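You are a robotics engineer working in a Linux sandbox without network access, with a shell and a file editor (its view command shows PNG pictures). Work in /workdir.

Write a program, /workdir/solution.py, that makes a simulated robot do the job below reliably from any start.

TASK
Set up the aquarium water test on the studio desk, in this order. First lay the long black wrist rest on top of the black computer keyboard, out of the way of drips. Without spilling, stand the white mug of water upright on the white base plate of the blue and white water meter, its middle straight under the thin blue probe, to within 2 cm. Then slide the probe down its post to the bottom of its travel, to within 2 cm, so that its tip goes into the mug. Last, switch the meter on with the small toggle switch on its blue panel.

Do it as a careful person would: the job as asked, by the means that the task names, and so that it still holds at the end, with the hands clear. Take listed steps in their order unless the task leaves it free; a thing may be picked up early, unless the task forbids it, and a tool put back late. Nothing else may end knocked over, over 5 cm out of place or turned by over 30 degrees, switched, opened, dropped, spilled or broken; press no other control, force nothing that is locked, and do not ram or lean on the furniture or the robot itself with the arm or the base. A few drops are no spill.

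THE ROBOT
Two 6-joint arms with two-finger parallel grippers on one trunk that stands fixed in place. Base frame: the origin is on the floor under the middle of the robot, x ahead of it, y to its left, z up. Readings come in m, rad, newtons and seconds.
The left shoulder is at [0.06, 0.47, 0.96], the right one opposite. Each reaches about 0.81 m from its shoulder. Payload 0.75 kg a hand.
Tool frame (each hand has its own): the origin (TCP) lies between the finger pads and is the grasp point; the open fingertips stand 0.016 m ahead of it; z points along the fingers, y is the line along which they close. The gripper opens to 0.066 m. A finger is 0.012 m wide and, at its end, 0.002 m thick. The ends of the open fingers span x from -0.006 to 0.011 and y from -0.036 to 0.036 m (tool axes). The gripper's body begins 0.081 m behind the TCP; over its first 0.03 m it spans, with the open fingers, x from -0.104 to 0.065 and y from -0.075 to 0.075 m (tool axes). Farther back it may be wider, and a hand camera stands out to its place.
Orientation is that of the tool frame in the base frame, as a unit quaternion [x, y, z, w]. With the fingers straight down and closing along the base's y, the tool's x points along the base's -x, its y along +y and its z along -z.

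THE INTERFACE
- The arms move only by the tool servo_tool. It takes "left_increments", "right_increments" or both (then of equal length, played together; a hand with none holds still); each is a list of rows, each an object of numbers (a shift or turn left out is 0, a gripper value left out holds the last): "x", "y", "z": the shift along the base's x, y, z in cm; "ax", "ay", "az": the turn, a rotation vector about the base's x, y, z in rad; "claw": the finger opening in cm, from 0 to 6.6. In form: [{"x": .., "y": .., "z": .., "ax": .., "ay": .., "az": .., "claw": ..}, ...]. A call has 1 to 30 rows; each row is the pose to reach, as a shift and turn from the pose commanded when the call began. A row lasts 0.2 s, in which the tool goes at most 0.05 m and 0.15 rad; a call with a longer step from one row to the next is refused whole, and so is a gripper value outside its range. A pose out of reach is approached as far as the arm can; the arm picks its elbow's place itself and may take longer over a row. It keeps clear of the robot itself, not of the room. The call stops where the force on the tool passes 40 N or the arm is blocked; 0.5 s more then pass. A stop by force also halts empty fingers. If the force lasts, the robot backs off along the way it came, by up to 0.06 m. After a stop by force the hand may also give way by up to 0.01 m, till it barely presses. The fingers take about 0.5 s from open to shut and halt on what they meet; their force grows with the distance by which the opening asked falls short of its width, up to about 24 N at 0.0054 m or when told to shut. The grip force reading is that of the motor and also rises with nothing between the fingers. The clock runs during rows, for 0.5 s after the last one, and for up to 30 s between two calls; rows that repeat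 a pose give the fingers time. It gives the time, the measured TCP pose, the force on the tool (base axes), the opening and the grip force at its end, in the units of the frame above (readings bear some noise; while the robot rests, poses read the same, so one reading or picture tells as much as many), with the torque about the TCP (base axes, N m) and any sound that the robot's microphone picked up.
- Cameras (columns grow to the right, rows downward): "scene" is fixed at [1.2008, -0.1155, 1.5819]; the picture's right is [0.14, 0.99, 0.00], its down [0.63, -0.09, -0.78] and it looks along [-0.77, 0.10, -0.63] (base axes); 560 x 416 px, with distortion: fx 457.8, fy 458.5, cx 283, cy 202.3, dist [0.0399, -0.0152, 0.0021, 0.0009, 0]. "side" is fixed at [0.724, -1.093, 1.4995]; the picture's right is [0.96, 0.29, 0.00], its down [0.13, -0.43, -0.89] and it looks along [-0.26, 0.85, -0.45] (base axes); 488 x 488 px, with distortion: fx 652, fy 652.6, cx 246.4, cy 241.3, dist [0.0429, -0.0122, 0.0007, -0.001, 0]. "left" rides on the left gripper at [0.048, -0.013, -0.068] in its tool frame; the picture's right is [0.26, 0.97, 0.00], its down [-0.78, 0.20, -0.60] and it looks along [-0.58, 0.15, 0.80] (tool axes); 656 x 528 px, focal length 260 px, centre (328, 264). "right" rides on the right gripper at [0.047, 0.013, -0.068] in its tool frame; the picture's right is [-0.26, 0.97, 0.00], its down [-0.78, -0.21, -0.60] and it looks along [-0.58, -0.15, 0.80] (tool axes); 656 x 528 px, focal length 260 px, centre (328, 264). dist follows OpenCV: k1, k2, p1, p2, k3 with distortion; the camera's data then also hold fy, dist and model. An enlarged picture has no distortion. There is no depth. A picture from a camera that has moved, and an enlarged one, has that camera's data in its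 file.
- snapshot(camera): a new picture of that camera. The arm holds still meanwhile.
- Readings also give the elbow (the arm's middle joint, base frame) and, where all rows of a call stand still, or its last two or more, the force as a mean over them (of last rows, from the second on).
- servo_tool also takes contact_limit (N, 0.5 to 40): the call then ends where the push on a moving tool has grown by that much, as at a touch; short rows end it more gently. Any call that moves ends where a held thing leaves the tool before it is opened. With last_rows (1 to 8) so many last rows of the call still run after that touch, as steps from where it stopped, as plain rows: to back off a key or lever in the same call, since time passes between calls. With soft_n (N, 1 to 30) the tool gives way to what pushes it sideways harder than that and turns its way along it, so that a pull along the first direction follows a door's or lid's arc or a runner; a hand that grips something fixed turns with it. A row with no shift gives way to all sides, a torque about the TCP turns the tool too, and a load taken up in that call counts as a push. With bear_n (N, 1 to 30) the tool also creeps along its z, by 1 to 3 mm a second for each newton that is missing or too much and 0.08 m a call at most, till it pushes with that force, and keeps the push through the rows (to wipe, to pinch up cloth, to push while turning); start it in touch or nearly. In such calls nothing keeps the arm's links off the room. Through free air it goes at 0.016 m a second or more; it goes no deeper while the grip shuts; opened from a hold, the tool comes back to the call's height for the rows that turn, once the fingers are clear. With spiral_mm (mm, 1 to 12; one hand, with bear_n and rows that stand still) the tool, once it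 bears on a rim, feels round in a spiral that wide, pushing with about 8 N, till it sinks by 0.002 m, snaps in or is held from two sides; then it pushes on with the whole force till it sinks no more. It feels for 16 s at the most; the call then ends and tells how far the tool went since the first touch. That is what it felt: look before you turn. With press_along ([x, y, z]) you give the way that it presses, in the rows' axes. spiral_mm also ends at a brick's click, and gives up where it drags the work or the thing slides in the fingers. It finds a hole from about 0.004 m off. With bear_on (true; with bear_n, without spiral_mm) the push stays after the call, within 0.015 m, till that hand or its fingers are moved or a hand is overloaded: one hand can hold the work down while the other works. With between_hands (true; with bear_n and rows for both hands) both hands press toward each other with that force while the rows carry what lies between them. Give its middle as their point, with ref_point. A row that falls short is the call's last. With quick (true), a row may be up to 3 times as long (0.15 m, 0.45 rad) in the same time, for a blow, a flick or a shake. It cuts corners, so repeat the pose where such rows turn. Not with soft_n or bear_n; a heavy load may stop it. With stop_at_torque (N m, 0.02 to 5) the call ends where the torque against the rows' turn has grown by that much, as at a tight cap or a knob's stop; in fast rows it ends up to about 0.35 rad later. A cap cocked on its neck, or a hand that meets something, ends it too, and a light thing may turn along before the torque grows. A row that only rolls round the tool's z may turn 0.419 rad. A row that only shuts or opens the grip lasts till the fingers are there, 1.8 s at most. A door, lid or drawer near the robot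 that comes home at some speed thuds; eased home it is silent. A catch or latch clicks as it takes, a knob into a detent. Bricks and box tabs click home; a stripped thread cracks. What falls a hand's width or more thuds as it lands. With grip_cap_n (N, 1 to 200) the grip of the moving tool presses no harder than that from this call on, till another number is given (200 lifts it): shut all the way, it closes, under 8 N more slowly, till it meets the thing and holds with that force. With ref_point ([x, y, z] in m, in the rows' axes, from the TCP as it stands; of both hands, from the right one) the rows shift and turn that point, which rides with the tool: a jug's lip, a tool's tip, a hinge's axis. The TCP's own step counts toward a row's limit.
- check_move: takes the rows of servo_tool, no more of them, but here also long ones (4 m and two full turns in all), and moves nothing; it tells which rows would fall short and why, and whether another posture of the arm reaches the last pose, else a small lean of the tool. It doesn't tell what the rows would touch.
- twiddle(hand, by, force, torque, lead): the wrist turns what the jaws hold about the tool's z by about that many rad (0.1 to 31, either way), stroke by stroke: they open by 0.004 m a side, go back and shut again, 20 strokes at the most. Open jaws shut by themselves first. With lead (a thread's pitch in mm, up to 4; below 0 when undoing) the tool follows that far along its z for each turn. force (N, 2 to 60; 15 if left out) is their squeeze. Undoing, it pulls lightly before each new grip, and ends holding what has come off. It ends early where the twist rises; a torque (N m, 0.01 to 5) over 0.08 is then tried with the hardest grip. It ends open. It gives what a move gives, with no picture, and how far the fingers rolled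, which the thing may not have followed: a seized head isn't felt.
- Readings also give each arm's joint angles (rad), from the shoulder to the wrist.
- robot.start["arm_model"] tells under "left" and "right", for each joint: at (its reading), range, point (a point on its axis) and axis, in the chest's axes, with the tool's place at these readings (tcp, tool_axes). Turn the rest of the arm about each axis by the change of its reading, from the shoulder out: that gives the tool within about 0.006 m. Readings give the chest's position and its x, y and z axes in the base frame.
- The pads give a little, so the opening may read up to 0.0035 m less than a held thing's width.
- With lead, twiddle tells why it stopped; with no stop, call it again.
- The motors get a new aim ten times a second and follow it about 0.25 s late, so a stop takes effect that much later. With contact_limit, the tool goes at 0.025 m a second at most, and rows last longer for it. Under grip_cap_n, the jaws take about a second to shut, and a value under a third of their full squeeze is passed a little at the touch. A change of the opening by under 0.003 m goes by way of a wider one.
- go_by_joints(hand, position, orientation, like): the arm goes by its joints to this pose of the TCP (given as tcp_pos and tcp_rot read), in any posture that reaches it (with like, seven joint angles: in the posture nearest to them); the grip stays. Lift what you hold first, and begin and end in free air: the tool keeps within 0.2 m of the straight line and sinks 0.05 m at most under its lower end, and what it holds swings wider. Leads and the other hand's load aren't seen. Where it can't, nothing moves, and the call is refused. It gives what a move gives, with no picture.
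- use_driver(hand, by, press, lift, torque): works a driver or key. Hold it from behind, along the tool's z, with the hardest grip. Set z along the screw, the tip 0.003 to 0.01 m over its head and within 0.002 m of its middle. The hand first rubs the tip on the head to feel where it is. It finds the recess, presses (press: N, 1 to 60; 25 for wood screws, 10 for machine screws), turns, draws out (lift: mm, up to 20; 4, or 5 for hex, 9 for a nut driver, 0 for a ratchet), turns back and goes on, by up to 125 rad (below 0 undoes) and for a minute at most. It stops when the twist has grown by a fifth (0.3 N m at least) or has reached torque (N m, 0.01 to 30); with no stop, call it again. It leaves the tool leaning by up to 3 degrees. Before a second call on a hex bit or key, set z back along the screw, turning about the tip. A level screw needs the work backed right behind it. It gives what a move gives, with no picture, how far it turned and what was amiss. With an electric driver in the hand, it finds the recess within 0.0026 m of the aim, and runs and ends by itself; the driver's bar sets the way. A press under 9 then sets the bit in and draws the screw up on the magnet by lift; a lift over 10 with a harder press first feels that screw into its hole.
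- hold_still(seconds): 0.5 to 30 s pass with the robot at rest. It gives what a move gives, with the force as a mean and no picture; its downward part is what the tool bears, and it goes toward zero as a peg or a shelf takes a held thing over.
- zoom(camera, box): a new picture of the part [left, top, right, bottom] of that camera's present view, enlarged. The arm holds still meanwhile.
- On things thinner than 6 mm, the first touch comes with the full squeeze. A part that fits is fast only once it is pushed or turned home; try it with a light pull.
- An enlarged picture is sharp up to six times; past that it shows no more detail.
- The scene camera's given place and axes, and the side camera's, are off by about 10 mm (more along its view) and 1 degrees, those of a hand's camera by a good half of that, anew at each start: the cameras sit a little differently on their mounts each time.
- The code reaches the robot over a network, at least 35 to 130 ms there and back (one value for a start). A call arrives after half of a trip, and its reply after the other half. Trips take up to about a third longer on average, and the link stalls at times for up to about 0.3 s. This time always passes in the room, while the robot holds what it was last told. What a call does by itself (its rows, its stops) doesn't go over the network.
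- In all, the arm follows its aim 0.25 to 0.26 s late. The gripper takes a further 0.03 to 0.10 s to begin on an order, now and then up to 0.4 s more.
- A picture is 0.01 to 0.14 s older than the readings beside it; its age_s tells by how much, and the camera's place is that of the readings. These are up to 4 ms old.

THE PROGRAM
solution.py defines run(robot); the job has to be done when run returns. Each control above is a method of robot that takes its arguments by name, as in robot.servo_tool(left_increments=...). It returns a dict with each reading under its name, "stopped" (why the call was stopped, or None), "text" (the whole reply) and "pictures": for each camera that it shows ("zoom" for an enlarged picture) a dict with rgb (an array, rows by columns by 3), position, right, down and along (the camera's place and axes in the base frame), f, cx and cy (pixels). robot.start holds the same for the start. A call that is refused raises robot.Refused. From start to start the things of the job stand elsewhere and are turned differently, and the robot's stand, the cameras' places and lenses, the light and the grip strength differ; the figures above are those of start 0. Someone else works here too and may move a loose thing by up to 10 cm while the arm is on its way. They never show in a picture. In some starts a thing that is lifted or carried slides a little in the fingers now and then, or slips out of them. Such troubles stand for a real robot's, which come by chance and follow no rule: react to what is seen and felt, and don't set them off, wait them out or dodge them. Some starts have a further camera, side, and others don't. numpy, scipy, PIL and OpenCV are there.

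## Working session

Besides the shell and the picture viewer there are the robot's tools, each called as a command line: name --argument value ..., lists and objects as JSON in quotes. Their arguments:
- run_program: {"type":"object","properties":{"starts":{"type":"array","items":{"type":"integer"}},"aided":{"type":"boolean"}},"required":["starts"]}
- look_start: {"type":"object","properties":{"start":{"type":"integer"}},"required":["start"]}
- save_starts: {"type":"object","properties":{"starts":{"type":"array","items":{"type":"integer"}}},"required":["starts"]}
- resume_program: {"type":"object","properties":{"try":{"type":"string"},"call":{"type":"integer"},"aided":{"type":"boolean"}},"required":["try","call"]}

Start 0 reads:
t: 0.0
left_tcp_pos: [0.3002, 0.4701, 1.164]
left_tcp_rot: [-0.001, 1.0, 0.0, -0.003]
left_contact_force: [0.2, -0.4, -0.2]
left_ft_torque: [0.01, -0.07, 0.03]
left_gripper_width: 0.0659
left_gripper_force: 0.1
left_joint angles: [0.0, -0.332, 0.0, 1.559, 0.0, 1.92, 0.0]
left_elbow: [0.0176, 0.47, 1.2638]
right_tcp_pos: [0.2793, -0.2178, 1.1679]
right_tcp_rot: [-0.001, 1.0, -0.003, -0.004]
right_contact_force: [-0.1, 0.3, 0.4]
right_ft_torque: [0.03, 0.01, -0.01]
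right_gripper_width: 0.0659
right_gripper_force: 0.0
right_joint angles: [0.855, -0.012, 0.0, 1.218, 0.002, 1.946, 0.853]
right_elbow: [0.097, -0.4271, 1.2595]
chest position: [0.0001, -0.0, 0.96]
chest axes: [[1.0, -0.0002, 0.0], [0.0002, 1.0, 0.0], [0.0, 0.0, 1.0]]
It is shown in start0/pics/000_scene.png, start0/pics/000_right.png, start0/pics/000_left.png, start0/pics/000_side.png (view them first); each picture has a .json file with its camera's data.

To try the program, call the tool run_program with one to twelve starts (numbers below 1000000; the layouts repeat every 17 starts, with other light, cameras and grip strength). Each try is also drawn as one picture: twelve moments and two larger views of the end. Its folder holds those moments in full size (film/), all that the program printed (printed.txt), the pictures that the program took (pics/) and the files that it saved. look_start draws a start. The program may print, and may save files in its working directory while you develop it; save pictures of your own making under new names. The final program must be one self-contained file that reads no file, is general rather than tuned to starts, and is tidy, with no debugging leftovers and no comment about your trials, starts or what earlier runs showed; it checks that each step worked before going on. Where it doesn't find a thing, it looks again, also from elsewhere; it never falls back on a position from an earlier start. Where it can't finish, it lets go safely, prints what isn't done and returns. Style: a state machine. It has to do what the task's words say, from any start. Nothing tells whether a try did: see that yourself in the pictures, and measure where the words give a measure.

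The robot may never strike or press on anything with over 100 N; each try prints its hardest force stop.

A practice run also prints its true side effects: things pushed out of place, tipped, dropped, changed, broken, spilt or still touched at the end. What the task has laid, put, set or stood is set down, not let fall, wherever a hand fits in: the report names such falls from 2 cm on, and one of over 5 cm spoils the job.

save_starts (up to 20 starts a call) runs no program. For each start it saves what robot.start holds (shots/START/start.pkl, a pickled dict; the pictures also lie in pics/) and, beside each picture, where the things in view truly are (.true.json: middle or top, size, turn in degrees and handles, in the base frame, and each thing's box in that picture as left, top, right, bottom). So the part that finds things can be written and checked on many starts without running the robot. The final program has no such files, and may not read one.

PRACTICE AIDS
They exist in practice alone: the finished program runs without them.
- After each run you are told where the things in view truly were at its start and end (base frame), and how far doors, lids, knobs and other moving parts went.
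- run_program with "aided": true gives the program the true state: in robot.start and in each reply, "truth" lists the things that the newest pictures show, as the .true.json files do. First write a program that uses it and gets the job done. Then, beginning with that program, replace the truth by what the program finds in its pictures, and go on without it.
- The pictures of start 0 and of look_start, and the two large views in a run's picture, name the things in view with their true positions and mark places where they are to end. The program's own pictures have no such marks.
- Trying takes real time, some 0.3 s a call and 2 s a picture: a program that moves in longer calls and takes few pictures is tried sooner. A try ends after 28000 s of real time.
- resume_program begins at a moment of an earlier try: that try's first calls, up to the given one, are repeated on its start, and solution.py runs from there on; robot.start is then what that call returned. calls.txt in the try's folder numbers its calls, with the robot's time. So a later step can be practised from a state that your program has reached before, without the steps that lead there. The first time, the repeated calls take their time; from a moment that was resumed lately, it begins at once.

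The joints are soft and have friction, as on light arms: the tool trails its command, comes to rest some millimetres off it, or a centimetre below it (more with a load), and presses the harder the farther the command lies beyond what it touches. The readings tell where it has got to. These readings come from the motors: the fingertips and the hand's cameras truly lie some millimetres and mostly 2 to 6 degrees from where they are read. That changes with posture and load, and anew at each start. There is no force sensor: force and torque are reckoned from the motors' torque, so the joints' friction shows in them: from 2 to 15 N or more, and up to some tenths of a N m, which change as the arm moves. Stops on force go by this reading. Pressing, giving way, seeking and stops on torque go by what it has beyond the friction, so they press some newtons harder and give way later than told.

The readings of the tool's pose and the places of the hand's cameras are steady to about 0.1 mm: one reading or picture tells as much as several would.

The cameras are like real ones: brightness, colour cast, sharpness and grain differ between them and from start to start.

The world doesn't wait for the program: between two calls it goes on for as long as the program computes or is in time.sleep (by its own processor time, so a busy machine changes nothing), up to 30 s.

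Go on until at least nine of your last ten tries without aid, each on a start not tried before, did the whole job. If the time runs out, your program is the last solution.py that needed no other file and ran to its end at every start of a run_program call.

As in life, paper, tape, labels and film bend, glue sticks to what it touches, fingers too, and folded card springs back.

```bash
cd /workdir; ls -laR . | head -50; nproc; free -g; python3 -V; pip list 2>/dev/null
```

```text
.:
total 16
drwxr-xr-x  4 agent agent 4096 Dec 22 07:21 .
drwxr-xr-x 22 root  root  4096 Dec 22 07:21 ..
drwxr-xr-x  2 agent agent 4096 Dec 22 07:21 pics
drwxr-xr-x  3 agent agent 4096 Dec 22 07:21 start0

./pics:
total 8
drwxr-xr-x 2 agent agent 4096 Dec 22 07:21 .
drwxr-xr-x 4 agent agent 4096 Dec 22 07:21 ..

./start0:
total 12
drwxr-xr-x 3 agent agent 4096 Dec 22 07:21 .
drwxr-xr-x 4 agent agent 4096 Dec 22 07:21 ..
drwxr-xr-x 2 agent agent 4096 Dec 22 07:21 pics

./start0/pics:
total 1616
drwxr-xr-x 2 agent agent   4096 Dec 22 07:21 .
drwxr-xr-x 3 agent agent   4096 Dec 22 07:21 ..
-rw-r--r-- 1 agent agent    196 Jan  1  1970 000_left.json
-rw-r--r-- 1 agent agent 445498 Jan  1  1970 000_left.png
-rw-r--r-- 1 agent agent    200 Jan  1  1970 000_right.json
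-rw-r--r-- 1 agent agent 469257 Jan  1  1970 000_right.png
-rw-r--r-- 1 agent agent    274 Jan  1  1970 000_scene.json
-rw-r--r-- 1 agent agent 339254 Jan  1  1970 000_scene.png
-rw-r--r-- 1 agent agent    273 Jan  1  1970 000_side.json
-rw-r--r-- 1 agent agent 370386 Jan  1  1970 000_side.png
2
               total        used        free      shared  buff/cache   available
Mem:               3           0           3           0           0           3
Swap:              0           0           0
Python 3.13.15
```

View /workdir/start0/pics/000_scene.png

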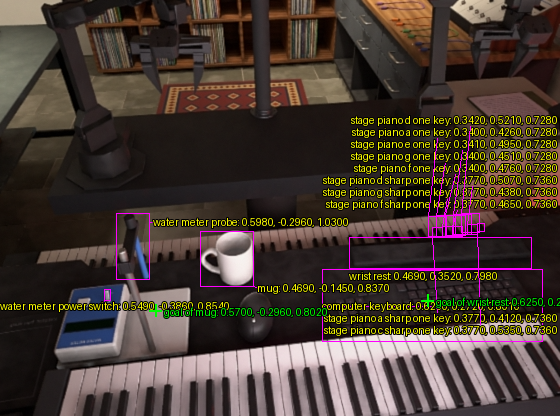

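View /workdir/start0/pics/000_right.png

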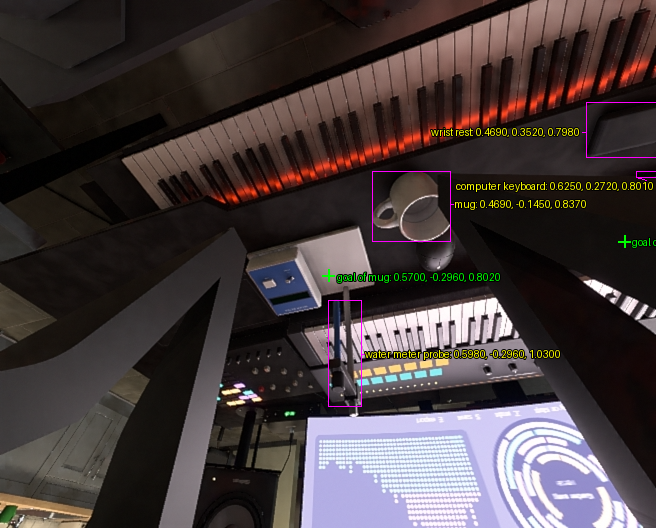

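View /workdir/start0/pics/000_left.png

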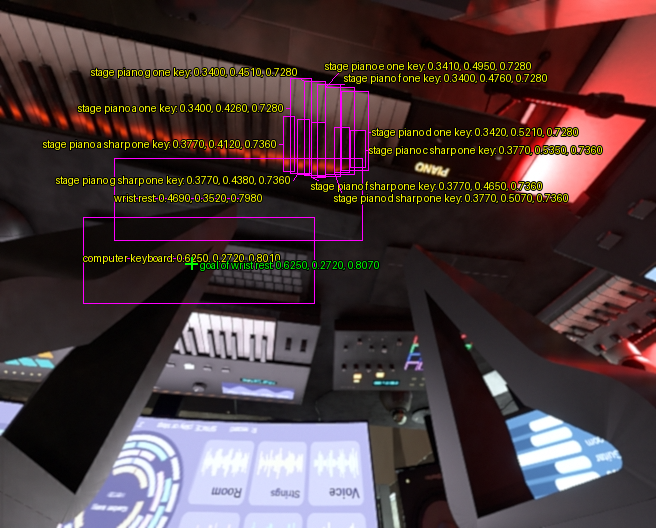

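View /workdir/start0/pics/000_side.png

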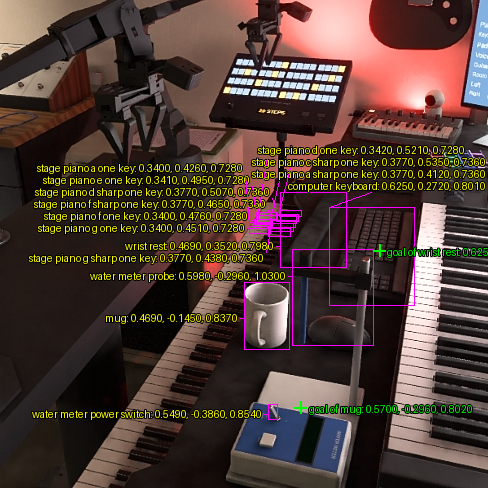

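save_starts --starts '[0,1,2,3,4,5,6,7,8,9,10,11,12,13,14,15,16]'

```text
shots/0: start.pkl, pics/000_scene.true.json, pics/000_right.true.json, pics/000_left.true.json, pics/000_side.true.json
shots/1: start.pkl, pics/000_scene.true.json, pics/000_right.true.json, pics/000_left.true.json, pics/000_side.true.json
shots/2: start.pkl, pics/000_scene.true.json, pics/000_right.true.json, pics/000_left.true.json, pics/000_side.true.json
shots/3: start.pkl, pics/000_scene.true.json, pics/000_right.true.json, pics/000_left.true.json, pics/000_side.true.json
shots/4: start.pkl, pics/000_scene.true.json, pics/000_right.true.json, pics/000_left.true.json, pics/000_side.true.json
shots/5: start.pkl, pics/000_scene.true.json, pics/000_right.true.json, pics/000_left.true.json, pics/000_side.true.json
shots/6: start.pkl, pics/000_scene.true.json, pics/000_right.true.json, pics/000_left.true.json, pics/000_side.true.json
shots/7: start.pkl, pics/000_scene.true.json, pics/000_right.true.json, pics/000_left.true.json, pics/000_side.true.json
shots/8: start.pkl, pics/000_scene.true.json, pics/000_right.true.json, pics/000_left.true.json, pics/000_side.true.json
shots/9: start.pkl, pics/000_scene.true.json, pics/000_right.true.json, pics/000_left.true.json, pics/000_side.true.json
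shots/10: start.pkl, pics/000_scene.true.json, pics/000_right.true.json, pics/000_left.true.json, pics/000_side.true.json
shots/11: start.pkl, pics/000_scene.true.json, pics/000_right.true.json, pics/000_left.true.json, pics/000_side.true.json
shots/12: start.pkl, pics/000_scene.true.json, pics/000_right.true.json, pics/000_left.true.json, pics/000_side.true.json
shots/13: start.pkl, pics/000_scene.true.json, pics/000_right.true.json, pics/000_left.true.json, pics/000_side.true.json
shots/14: start.pkl, pics/000_scene.true.json, pics/000_right.true.json, pics/000_left.true.json, pics/000_side.true.json
shots/15: start.pkl, pics/000_scene.true.json, pics/000_right.true.json, pics/000_left.true.json, pics/000_side.true.json
shots/16: start.pkl, pics/000_scene.true.json, pics/000_right.true.json, pics/000_left.true.json, pics/000_side.true.json
```

```bash
cd /workdir; cat start0/pics/*.json; python3 -c "
import numpy, scipy, PIL, cv2; print(numpy.__version__, scipy.__version__, PIL.__version__, cv2.__version__)"; python3 -c "import matplotlib" ; python3 -c "import torch"; python3 -c "import sklearn"; which gcc g++ cc; python3 -c "help('modules')" 2>/dev/null | tail -80
```

```text
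{"position": [0.2528, 0.4573, 1.2319], "right": [-0.2566, 0.9665, 0.0015], "down": [0.7793, 0.206, 0.5918], "along": [0.5717, 0.153, -0.8061], "f": 260.0, "cx": 328.0, "cy": 264.0, "age_s": 0.044}{"position": [0.2312, -0.2041, 1.2362], "right": [0.2553, 0.9668, -0.009], "down": [0.7801, -0.2005, 0.5926], "along": [0.5711, -0.1584, -0.8055], "f": 260.0, "cx": 328.0, "cy": 264.0, "age_s": 0.041}{"position": [1.2008, -0.1155, 1.5819], "right": [0.1354, 0.9908, 0.0], "down": [0.6259, -0.0855, -0.7752], "along": [-0.768, 0.105, -0.6317], "f": 457.8, "cx": 283.0, "cy": 202.3, "fy": 458.5, "dist": [0.0399, -0.0152, 0.0021, 0.0009, 0], "model": "radial", "age_s": 0.035}{"position": [0.724, -1.093, 1.4995], "right": [0.9558, 0.2939, 0.0], "down": [0.1316, -0.428, -0.8942], "along": [-0.2628, 0.8547, -0.4477], "f": 652.0, "cx": 246.4, "cy": 241.3, "fy": 652.6, "dist": [0.0429, -0.0122, 0.0007, -0.001, 0], "model": "radial", "age_s": 0.046}2.3.5 1.16.1 12.3.0 4.12.0
__future__          _string             fileinput           resource
__hello__           _strptime           fnmatch             rlcompleter
__phello__          _struct             fractions           robot_link
_abc                _suggestions        fsspec              runpy
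_aix_support        _symtable           ftplib              sched
_android_support    _sysconfig          functools           scipy
_apple_support      _sysconfigdata__linux_x86_64-linux-gnu gc                  secrets
_ast                _testbuffer         genericpath         select
_asyncio            _testcapi           getopt              selectors
_bisect             _testclinic         getpass             shelve
_blake2             _testclinic_limited gettext             shlex
_bz2                _testexternalinspection glfw                shutil
_codecs             _testimportmultiple glob                signal
_codecs_cn          _testinternalcapi   graphlib            site
_codecs_hk          _testlimitedcapi    grp                 smtplib
_codecs_iso2022     _testmultiphase     gzip                socket
_codecs_jp          _testsinglephase    hashlib             socketserver
_codecs_kr          _thread             heapq               sqlite3
_codecs_tw          _threading_local    hmac                sre_compile
_collections        _tokenize           html                sre_constants
_collections_abc    _tracemalloc        http                sre_parse
_colorize           _typing             idlelib             ssl
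_compat_pickle      _uuid               imaplib             stat
_compression        _warnings           importlib           statistics
_contextvars        _weakref            importlib_resources string
_csv                _weakrefset         inspect             stringprep
_ctypes             _xxtestfuzz         io                  struct
_ctypes_test        _zoneinfo           ipaddress           subprocess
_curses             abc                 itertools           symtable
_curses_panel       absl                json                sys
_datetime           antigravity         keyword             sysconfig
_dbm                argparse            linecache           syslog
_decimal            array               locale              tabnanny
_elementtree        ast                 logging             tarfile
_functools          asyncio             lzma                tempfile
_gdbm               atexit              mailbox             termios
_hashlib            base64              marshal             test
_heapq              bdb                 math                textwrap
_imp                binascii            mimetypes           this
_interpchannels     bisect              mmap                threading
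_interpqueues       builtins            modulefinder        time
_interpreters       bz2                 mujoco              timeit
_io                 cProfile            multiprocessing     tkinter
_ios_support        calendar            netrc               token
_json               cmath               ntpath              tokenize
_locale             cmd                 nturl2path          tomllib
_lsprof             code                numbers             trace
_lzma               codecs              numpy               traceback
_markupbase         codeop              opcode              tracemalloc
_md5                collections         operator            tty
_multibytecodec     colorsys            optparse            turtle
_multiprocessing    compileall          os                  turtledemo
_opcode             concurrent          pathlib             types
_opcode_metadata    configparser        pdb                 typing
_operator           contextlib          pickle              typing_extensions
_osx_support        contextvars         pickletools         unicodedata
_pickle             copy                pkgutil             unittest
_posixshmem         copyreg             platform            urllib
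_posixsubprocess    csv                 plistlib            uuid
_py_abc             ctypes              poplib              venv
_pydatetime         curses              posix               warnings
_pydecimal          cv2                 posixpath           wave
_pyio               dataclasses         pprint              weakref
_pylong             datetime            profile             webbrowser
_pyrepl             dbm                 pstats              wsgiref
_queue              decimal             pty                 xml
_random             difflib             pwd                 xmlrpc
_sha1               dis                 py_compile          xxlimited
_sha2               doctest             pyclbr              xxlimited_35
_sha3               email               pydoc               xxsubtype
_signal             encodings           pydoc_data          zipapp
_sitebuiltins       ensurepip           pyexpat             zipfile
_socket             enum                queue               zipimport
_sqlite3            errno               quopri              zipp
_sre                etils               random              zlib
_ssl                faulthandler        re                  zoneinfo

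Enter any module name to get more help.  Or, type "modules spam" to search
for modules whose name or summary contain the string "spam".
Traceback (most recent call last):
  File "<string>", line 1, in <module>
    import matplotlib
ModuleNotFoundError: No module named 'matplotlib'
Traceback (most recent call last):
  File "<string>", line 1, in <module>
    import torch
ModuleNotFoundError: No module named 'torch'
Traceback (most recent call last):
  File "<string>", line 1, in <module>
    import sklearn
ModuleNotFoundError: No module named 'sklearn'
which: no gcc in (/usr/local/sbin:/usr/local/bin:/usr/sbin:/usr/bin:/sbin:/bin)
which: no g++ in (/usr/local/sbin:/usr/local/bin:/usr/sbin:/usr/bin:/sbin:/bin)
which: no cc in (/usr/local/sbin:/usr/local/bin:/usr/sbin:/usr/bin:/sbin:/bin)
```

```bash
cd /workdir; ls shots/0 shots/0/pics; cat shots/0/pics/000_scene.true.json; echo; python3 -c "
import pickle
d=pickle.load(open('shots/0/start.pkl','rb'))
for k,v in d.items():
    if k=='pictures':
        for c,p in v.items(): print(c,{a:(b.shape if hasattr(b,'shape') and a=='rgb' else b) for a,b in p.items()})
    else: print(k,v)
"
```

```text
shots/0:
pics
start.pkl

shots/0/pics:
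000_left.json
000_left.png
000_left.true.json
000_right.json
000_right.png
000_right.true.json
000_scene.json
000_scene.png
000_scene.true.json
000_side.json
000_side.png
000_side.true.json
{"time_s": 0.0, "things": [{"name": "wrist rest", "centre": [0.469, 0.352, 0.798], "size": [0.42, 0.06, 0.016], "yaw": -93.0, "tilt": 0, "foot_top_z": [0.79, 0.806], "box": [349, 237, 531, 268]}, {"name": "computer keyboard", "centre": [0.625, 0.272, 0.801], "size": [0.435, 0.15, 0.022], "yaw": -89.0, "tilt": 0, "foot_top_z": [0.79, 0.812], "box": [322, 269, 542, 341]}, {"name": "mug", "centre": [0.469, -0.145, 0.837], "size": [0.116, 0.078, 0.095], "yaw": -90.0, "tilt": 0, "foot_top_z": [0.79, 0.885], "handles": [[0.469, -0.199, 0.845]], "box": [200, 231, 253, 286]}, {"name": "water meter sample stand", "top": [0.57, -0.296, 0.802], "size": [0.1, 0.1], "yaw": -90.0}, {"name": "water meter probe", "centre": [0.598, -0.296, 1.03], "handles": [[0.57, -0.296, 1.06]], "moves": "slides", "axis": [0.0, 0.0, -1.0], "now": 0.0011, "shut_open": [0.0, 0.103], "box": [116, 213, 149, 279]}, {"name": "water meter power switch", "centre": [0.549, -0.386, 0.854], "handles": [[0.547, -0.386, 0.859]], "moves": "turns", "axis": [0.0, 1.0, 0.0], "pivot": [0.555, -0.386, 0.842], "now": -0.0, "shut_open": [0.0, 50.0], "box": [104, 289, 110, 300]}, {"name": "stage piano f sharp one key", "centre": [0.377, 0.465, 0.736], "handles": [[0.344, 0.465, 0.745]], "moves": "turns", "axis": [0.0, -1.0, 0.0], "pivot": [0.475, 0.465, 0.728], "now": -0.0, "shut_open": [0.0, 3.0], "box": [452, 226, 462, 236]}, {"name": "stage piano g sharp one key", "centre": [0.377, 0.438, 0.736], "handles": [[0.344, 0.438, 0.745]], "moves": "turns", "axis": [0.0, -1.0, 0.0], "pivot": [0.475, 0.438, 0.728], "now": -0.0, "shut_open": [0.0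, 3.0], "box": [442, 226, 452, 236]}, {"name": "stage piano d sharp one key", "centre": [0.377, 0.507, 0.736], "handles": [[0.344, 0.507, 0.745]], "moves": "turns", "axis": [0.0, -1.0, 0.0], "pivot": [0.475, 0.507, 0.728], "now": -0.0, "shut_open": [0.0, 3.0], "box": [467, 224, 477, 234]}, {"name": "stage piano f one key", "centre": [0.34, 0.476, 0.728], "handles": [[0.295, 0.474, 0.734]], "moves": "turns", "axis": [0.0, -1.0, 0.0], "pivot": [0.475, 0.474, 0.728], "now": -0.0, "shut_open": [0.0, 3.0], "box": [445, 215, 465, 235]}, {"name": "stage piano g one key", "centre": [0.34, 0.451, 0.728], "handles": [[0.295, 0.45, 0.734]], "moves": "turns", "axis": [0.0, -1.0, 0.0], "pivot": [0.475, 0.45, 0.728], "now": -0.0, "shut_open": [0.0, 3.0], "box": [436, 215, 455, 236]}, {"name": "stage piano e one key", "centre": [0.341, 0.495, 0.728], "handles": [[0.295, 0.497, 0.734]], "moves": "turns", "axis": [0.0, -1.0, 0.0], "pivot": [0.475, 0.497, 0.728], "now": -0.0, "shut_open": [0.0, 3.0], "box": [453, 214, 471, 234]}, {"name": "stage piano a sharp one key", "centre": [0.377, 0.412, 0.736], "handles": [[0.344, 0.412, 0.745]], "moves": "turns", "axis": [0.0, -1.0, 0.0], "pivot": [0.475, 0.412, 0.728], "now": -0.0, "shut_open": [0.0, 3.0], "box": [432, 227, 442, 237]}, {"name": "stage piano a one key", "centre": [0.34, 0.426, 0.728], "handles": [[0.295, 0.426, 0.734]], "moves": "turns", "axis": [0.0, -1.0, 0.0], "pivot": [0.475, 0.426, 0.728], "now": -0.0, "shut_open": [0.0, 3.0], "box": [428, 216, 446, 236]}, {"name": "stage piano c sharp one key", "centre": [0.377, 0.535, 0.736], "handles": [[0.344, 0.535, 0.745]], "moves": "turns", "axis": [0.0, -1.0, 0.0], "pivot": [0.475, 0.535, 0.728], "now": -0.0, "shut_open": [0.0, 3.0], "box": [477, 223, 484, 231]}, {"name": "stage piano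 d one key", "centre": [0.342, 0.521, 0.728], "handles": [[0.295, 0.521, 0.734]], "moves": "turns", "axis": [0.0, -1.0, 0.0], "pivot": [0.475, 0.521, 0.728], "now": -0.0, "shut_open": [0.0, 3.0], "box": [461, 213, 479, 232]}]}
stopped None
text t: 0.0
left_tcp_pos: [0.3002, 0.4701, 1.164]
left_tcp_rot: [-0.001, 1.0, 0.0, -0.003]
left_contact_force: [0.2, -0.4, -0.2]
left_ft_torque: [0.01, -0.07, 0.03]
left_gripper_width: 0.0659
left_gripper_force: 0.1
left_joint angles: [0.0, -0.332, 0.0, 1.559, 0.0, 1.92, 0.0]
left_elbow: [0.0176, 0.47, 1.2638]
right_tcp_pos: [0.2793, -0.2178, 1.1679]
right_tcp_rot: [-0.001, 1.0, -0.003, -0.004]
right_contact_force: [-0.1, 0.3, 0.4]
right_ft_torque: [0.03, 0.01, -0.01]
right_gripper_width: 0.0659
right_gripper_force: 0.0
right_joint angles: [0.855, -0.012, 0.0, 1.218, 0.002, 1.946, 0.853]
right_elbow: [0.097, -0.4271, 1.2595]
chest position: [0.0001, -0.0, 0.96]
chest axes: [[1.0, -0.0002, 0.0], [0.0002, 1.0, 0.0], [0.0, 0.0, 1.0]]
t 0.0
left_tcp_pos [0.3002, 0.4701, 1.164]
left_tcp_rot [-0.001, 1.0, 0.0, -0.003]
left_contact_force [0.2, -0.4, -0.2]
left_ft_torque [0.01, -0.07, 0.03]
left_gripper_width 0.0659
left_gripper_force 0.1
left_joint angles [0.0, -0.332, 0.0, 1.559, 0.0, 1.92, 0.0]
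left_elbow [0.0176, 0.47, 1.2638]
right_tcp_pos [0.2793, -0.2178, 1.1679]
right_tcp_rot [-0.001, 1.0, -0.003, -0.004]
right_contact_force [-0.1, 0.3, 0.4]
right_ft_torque [0.03, 0.01, -0.01]
right_gripper_width 0.0659
right_gripper_force 0.0
right_joint angles [0.855, -0.012, 0.0, 1.218, 0.002, 1.946, 0.853]
right_elbow [0.097, -0.4271, 1.2595]
chest position [0.0001, -0.0, 0.96]
chest axes [[1.0, -0.0002, 0.0], [0.0002, 1.0, 0.0], [0.0, 0.0, 1.0]]
scene {'position': array([ 1.2008, -0.1155,  1.5819]), 'right': array([0.1354, 0.9908, 0.    ]), 'down': array([ 0.6259, -0.0855, -0.7752]), 'along': array([-0.768 ,  0.105 , -0.6317]), 'f': 457.8, 'cx': 283.0, 'cy': 202.3, 'fy': 458.5, 'dist': array([ 0.0399, -0.0152,  0.0021,  0.0009,  0.    ]), 'model': 'radial', 'age_s': 0.035, 'rgb': (416, 560, 3)}
right {'position': array([ 0.2312, -0.2041,  1.2362]), 'right': array([ 0.2553,  0.9668, -0.009 ]), 'down': array([ 0.7801, -0.2005,  0.5926]), 'along': array([ 0.5711, -0.1584, -0.8055]), 'f': 260.0, 'cx': 328.0, 'cy': 264.0, 'age_s': 0.041, 'rgb': (528, 656, 3)}
left {'position': array([0.2528, 0.4573, 1.2319]), 'right': array([-0.2566,  0.9665,  0.0015]), 'down': array([0.7793, 0.206 , 0.5918]), 'along': array([ 0.5717,  0.153 , -0.8061]), 'f': 260.0, 'cx': 328.0, 'cy': 264.0, 'age_s': 0.044, 'rgb': (528, 656, 3)}
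side {'position': array([ 0.724 , -1.093 ,  1.4995]), 'right': array([0.9558, 0.2939, 0.    ]), 'down': array([ 0.1316, -0.428 , -0.8942]), 'along': array([-0.2628,  0.8547, -0.4477]), 'f': 652.0, 'cx': 246.4, 'cy': 241.3, 'fy': 652.6, 'dist': array([ 0.0429, -0.0122,  0.0007, -0.001 ,  0.    ]), 'model': 'radial', 'age_s': 0.046, 'rgb': (488, 488, 3)}
arm_model {'left': {'at': [0.0, -0.33074, 0.0, 1.55945, -0.0007, 1.91986, 0.00017], 'range': [[-3.05433, 3.05433], [-1.81514, 1.22173], [0.0, 0.0], [0.03491, 3.10669], [-3.05433, 3.05433], [-1.8326, 2.19911], [-3.05433, 3.05433]], 'point': [[0.06, 0.47, -0.0481], [0.06, 0.47, 0.0], [0.06, 0.47, 0.0], [0.0189, 0.47, 0.3031], [0.2073, 0.47, 0.3702], [0.3015, 0.47, 0.4037], [0.3008, 0.4701, 0.299]], 'axis': [[0.0, 0.0, -1.0], [0.0, 1.0, 0.0], [0.0, 0.0, 0.0], [0.0, 1.0, 0.0], [-0.942, 0.0, -0.3355], [-0.0003, 1.0, 0.0006], [0.0069, -0.0006, 1.0]], 'slides': [False, False, False, False, False, False, False], 'tcp': [0.3002, 0.4701, 0.204], 'tool_axes': [[-1.0, -0.0013, 0.0061], [-0.0013, 1.0, 0.0006], [-0.0061, 0.0006, -1.0]]}, 'right': {'at': [0.85451, -0.01239, 0.0, 1.21876, 0.00209, 1.94534, 0.85312], 'range': [[-3.05433, 3.05433], [-1.81514, 1.22173], [0.0, 0.0], [0.03491, 3.10669], [-3.05433, 3.05433], [-1.8326, 2.19911], [-3.05433, 3.05433]], 'point': [[0.06, -0.47, -0.048], [0.06, -0.47, 0.0], [0.06, -0.47, 0.0], [0.0966, -0.4279, 0.3007], [0.2193, -0.287, 0.372], [0.2807, -0.2165, 0.4077], [0.2798, -0.2172, 0.3029]], 'axis': [[0.0, 0.0, 1.0], [-0.7542, 0.6566, 0.0], [0.0, 0.0, 0.0], [-0.7542, 0.6566, 0.0], [0.6135, 0.7047, 0.3565], [-0.7547, 0.656, 0.0019], [-0.008, -0.0063, -0.9999]], 'slides': [False, False, False, False, False, False, False], 'tcp': [0.2792, -0.2178, 0.2079], 'tool_axes': [[-1.0, -0.0013, 0.0072], [-0.0013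, 1.0, -0.0063], [-0.0072, -0.0063, -1.0]]}}
```

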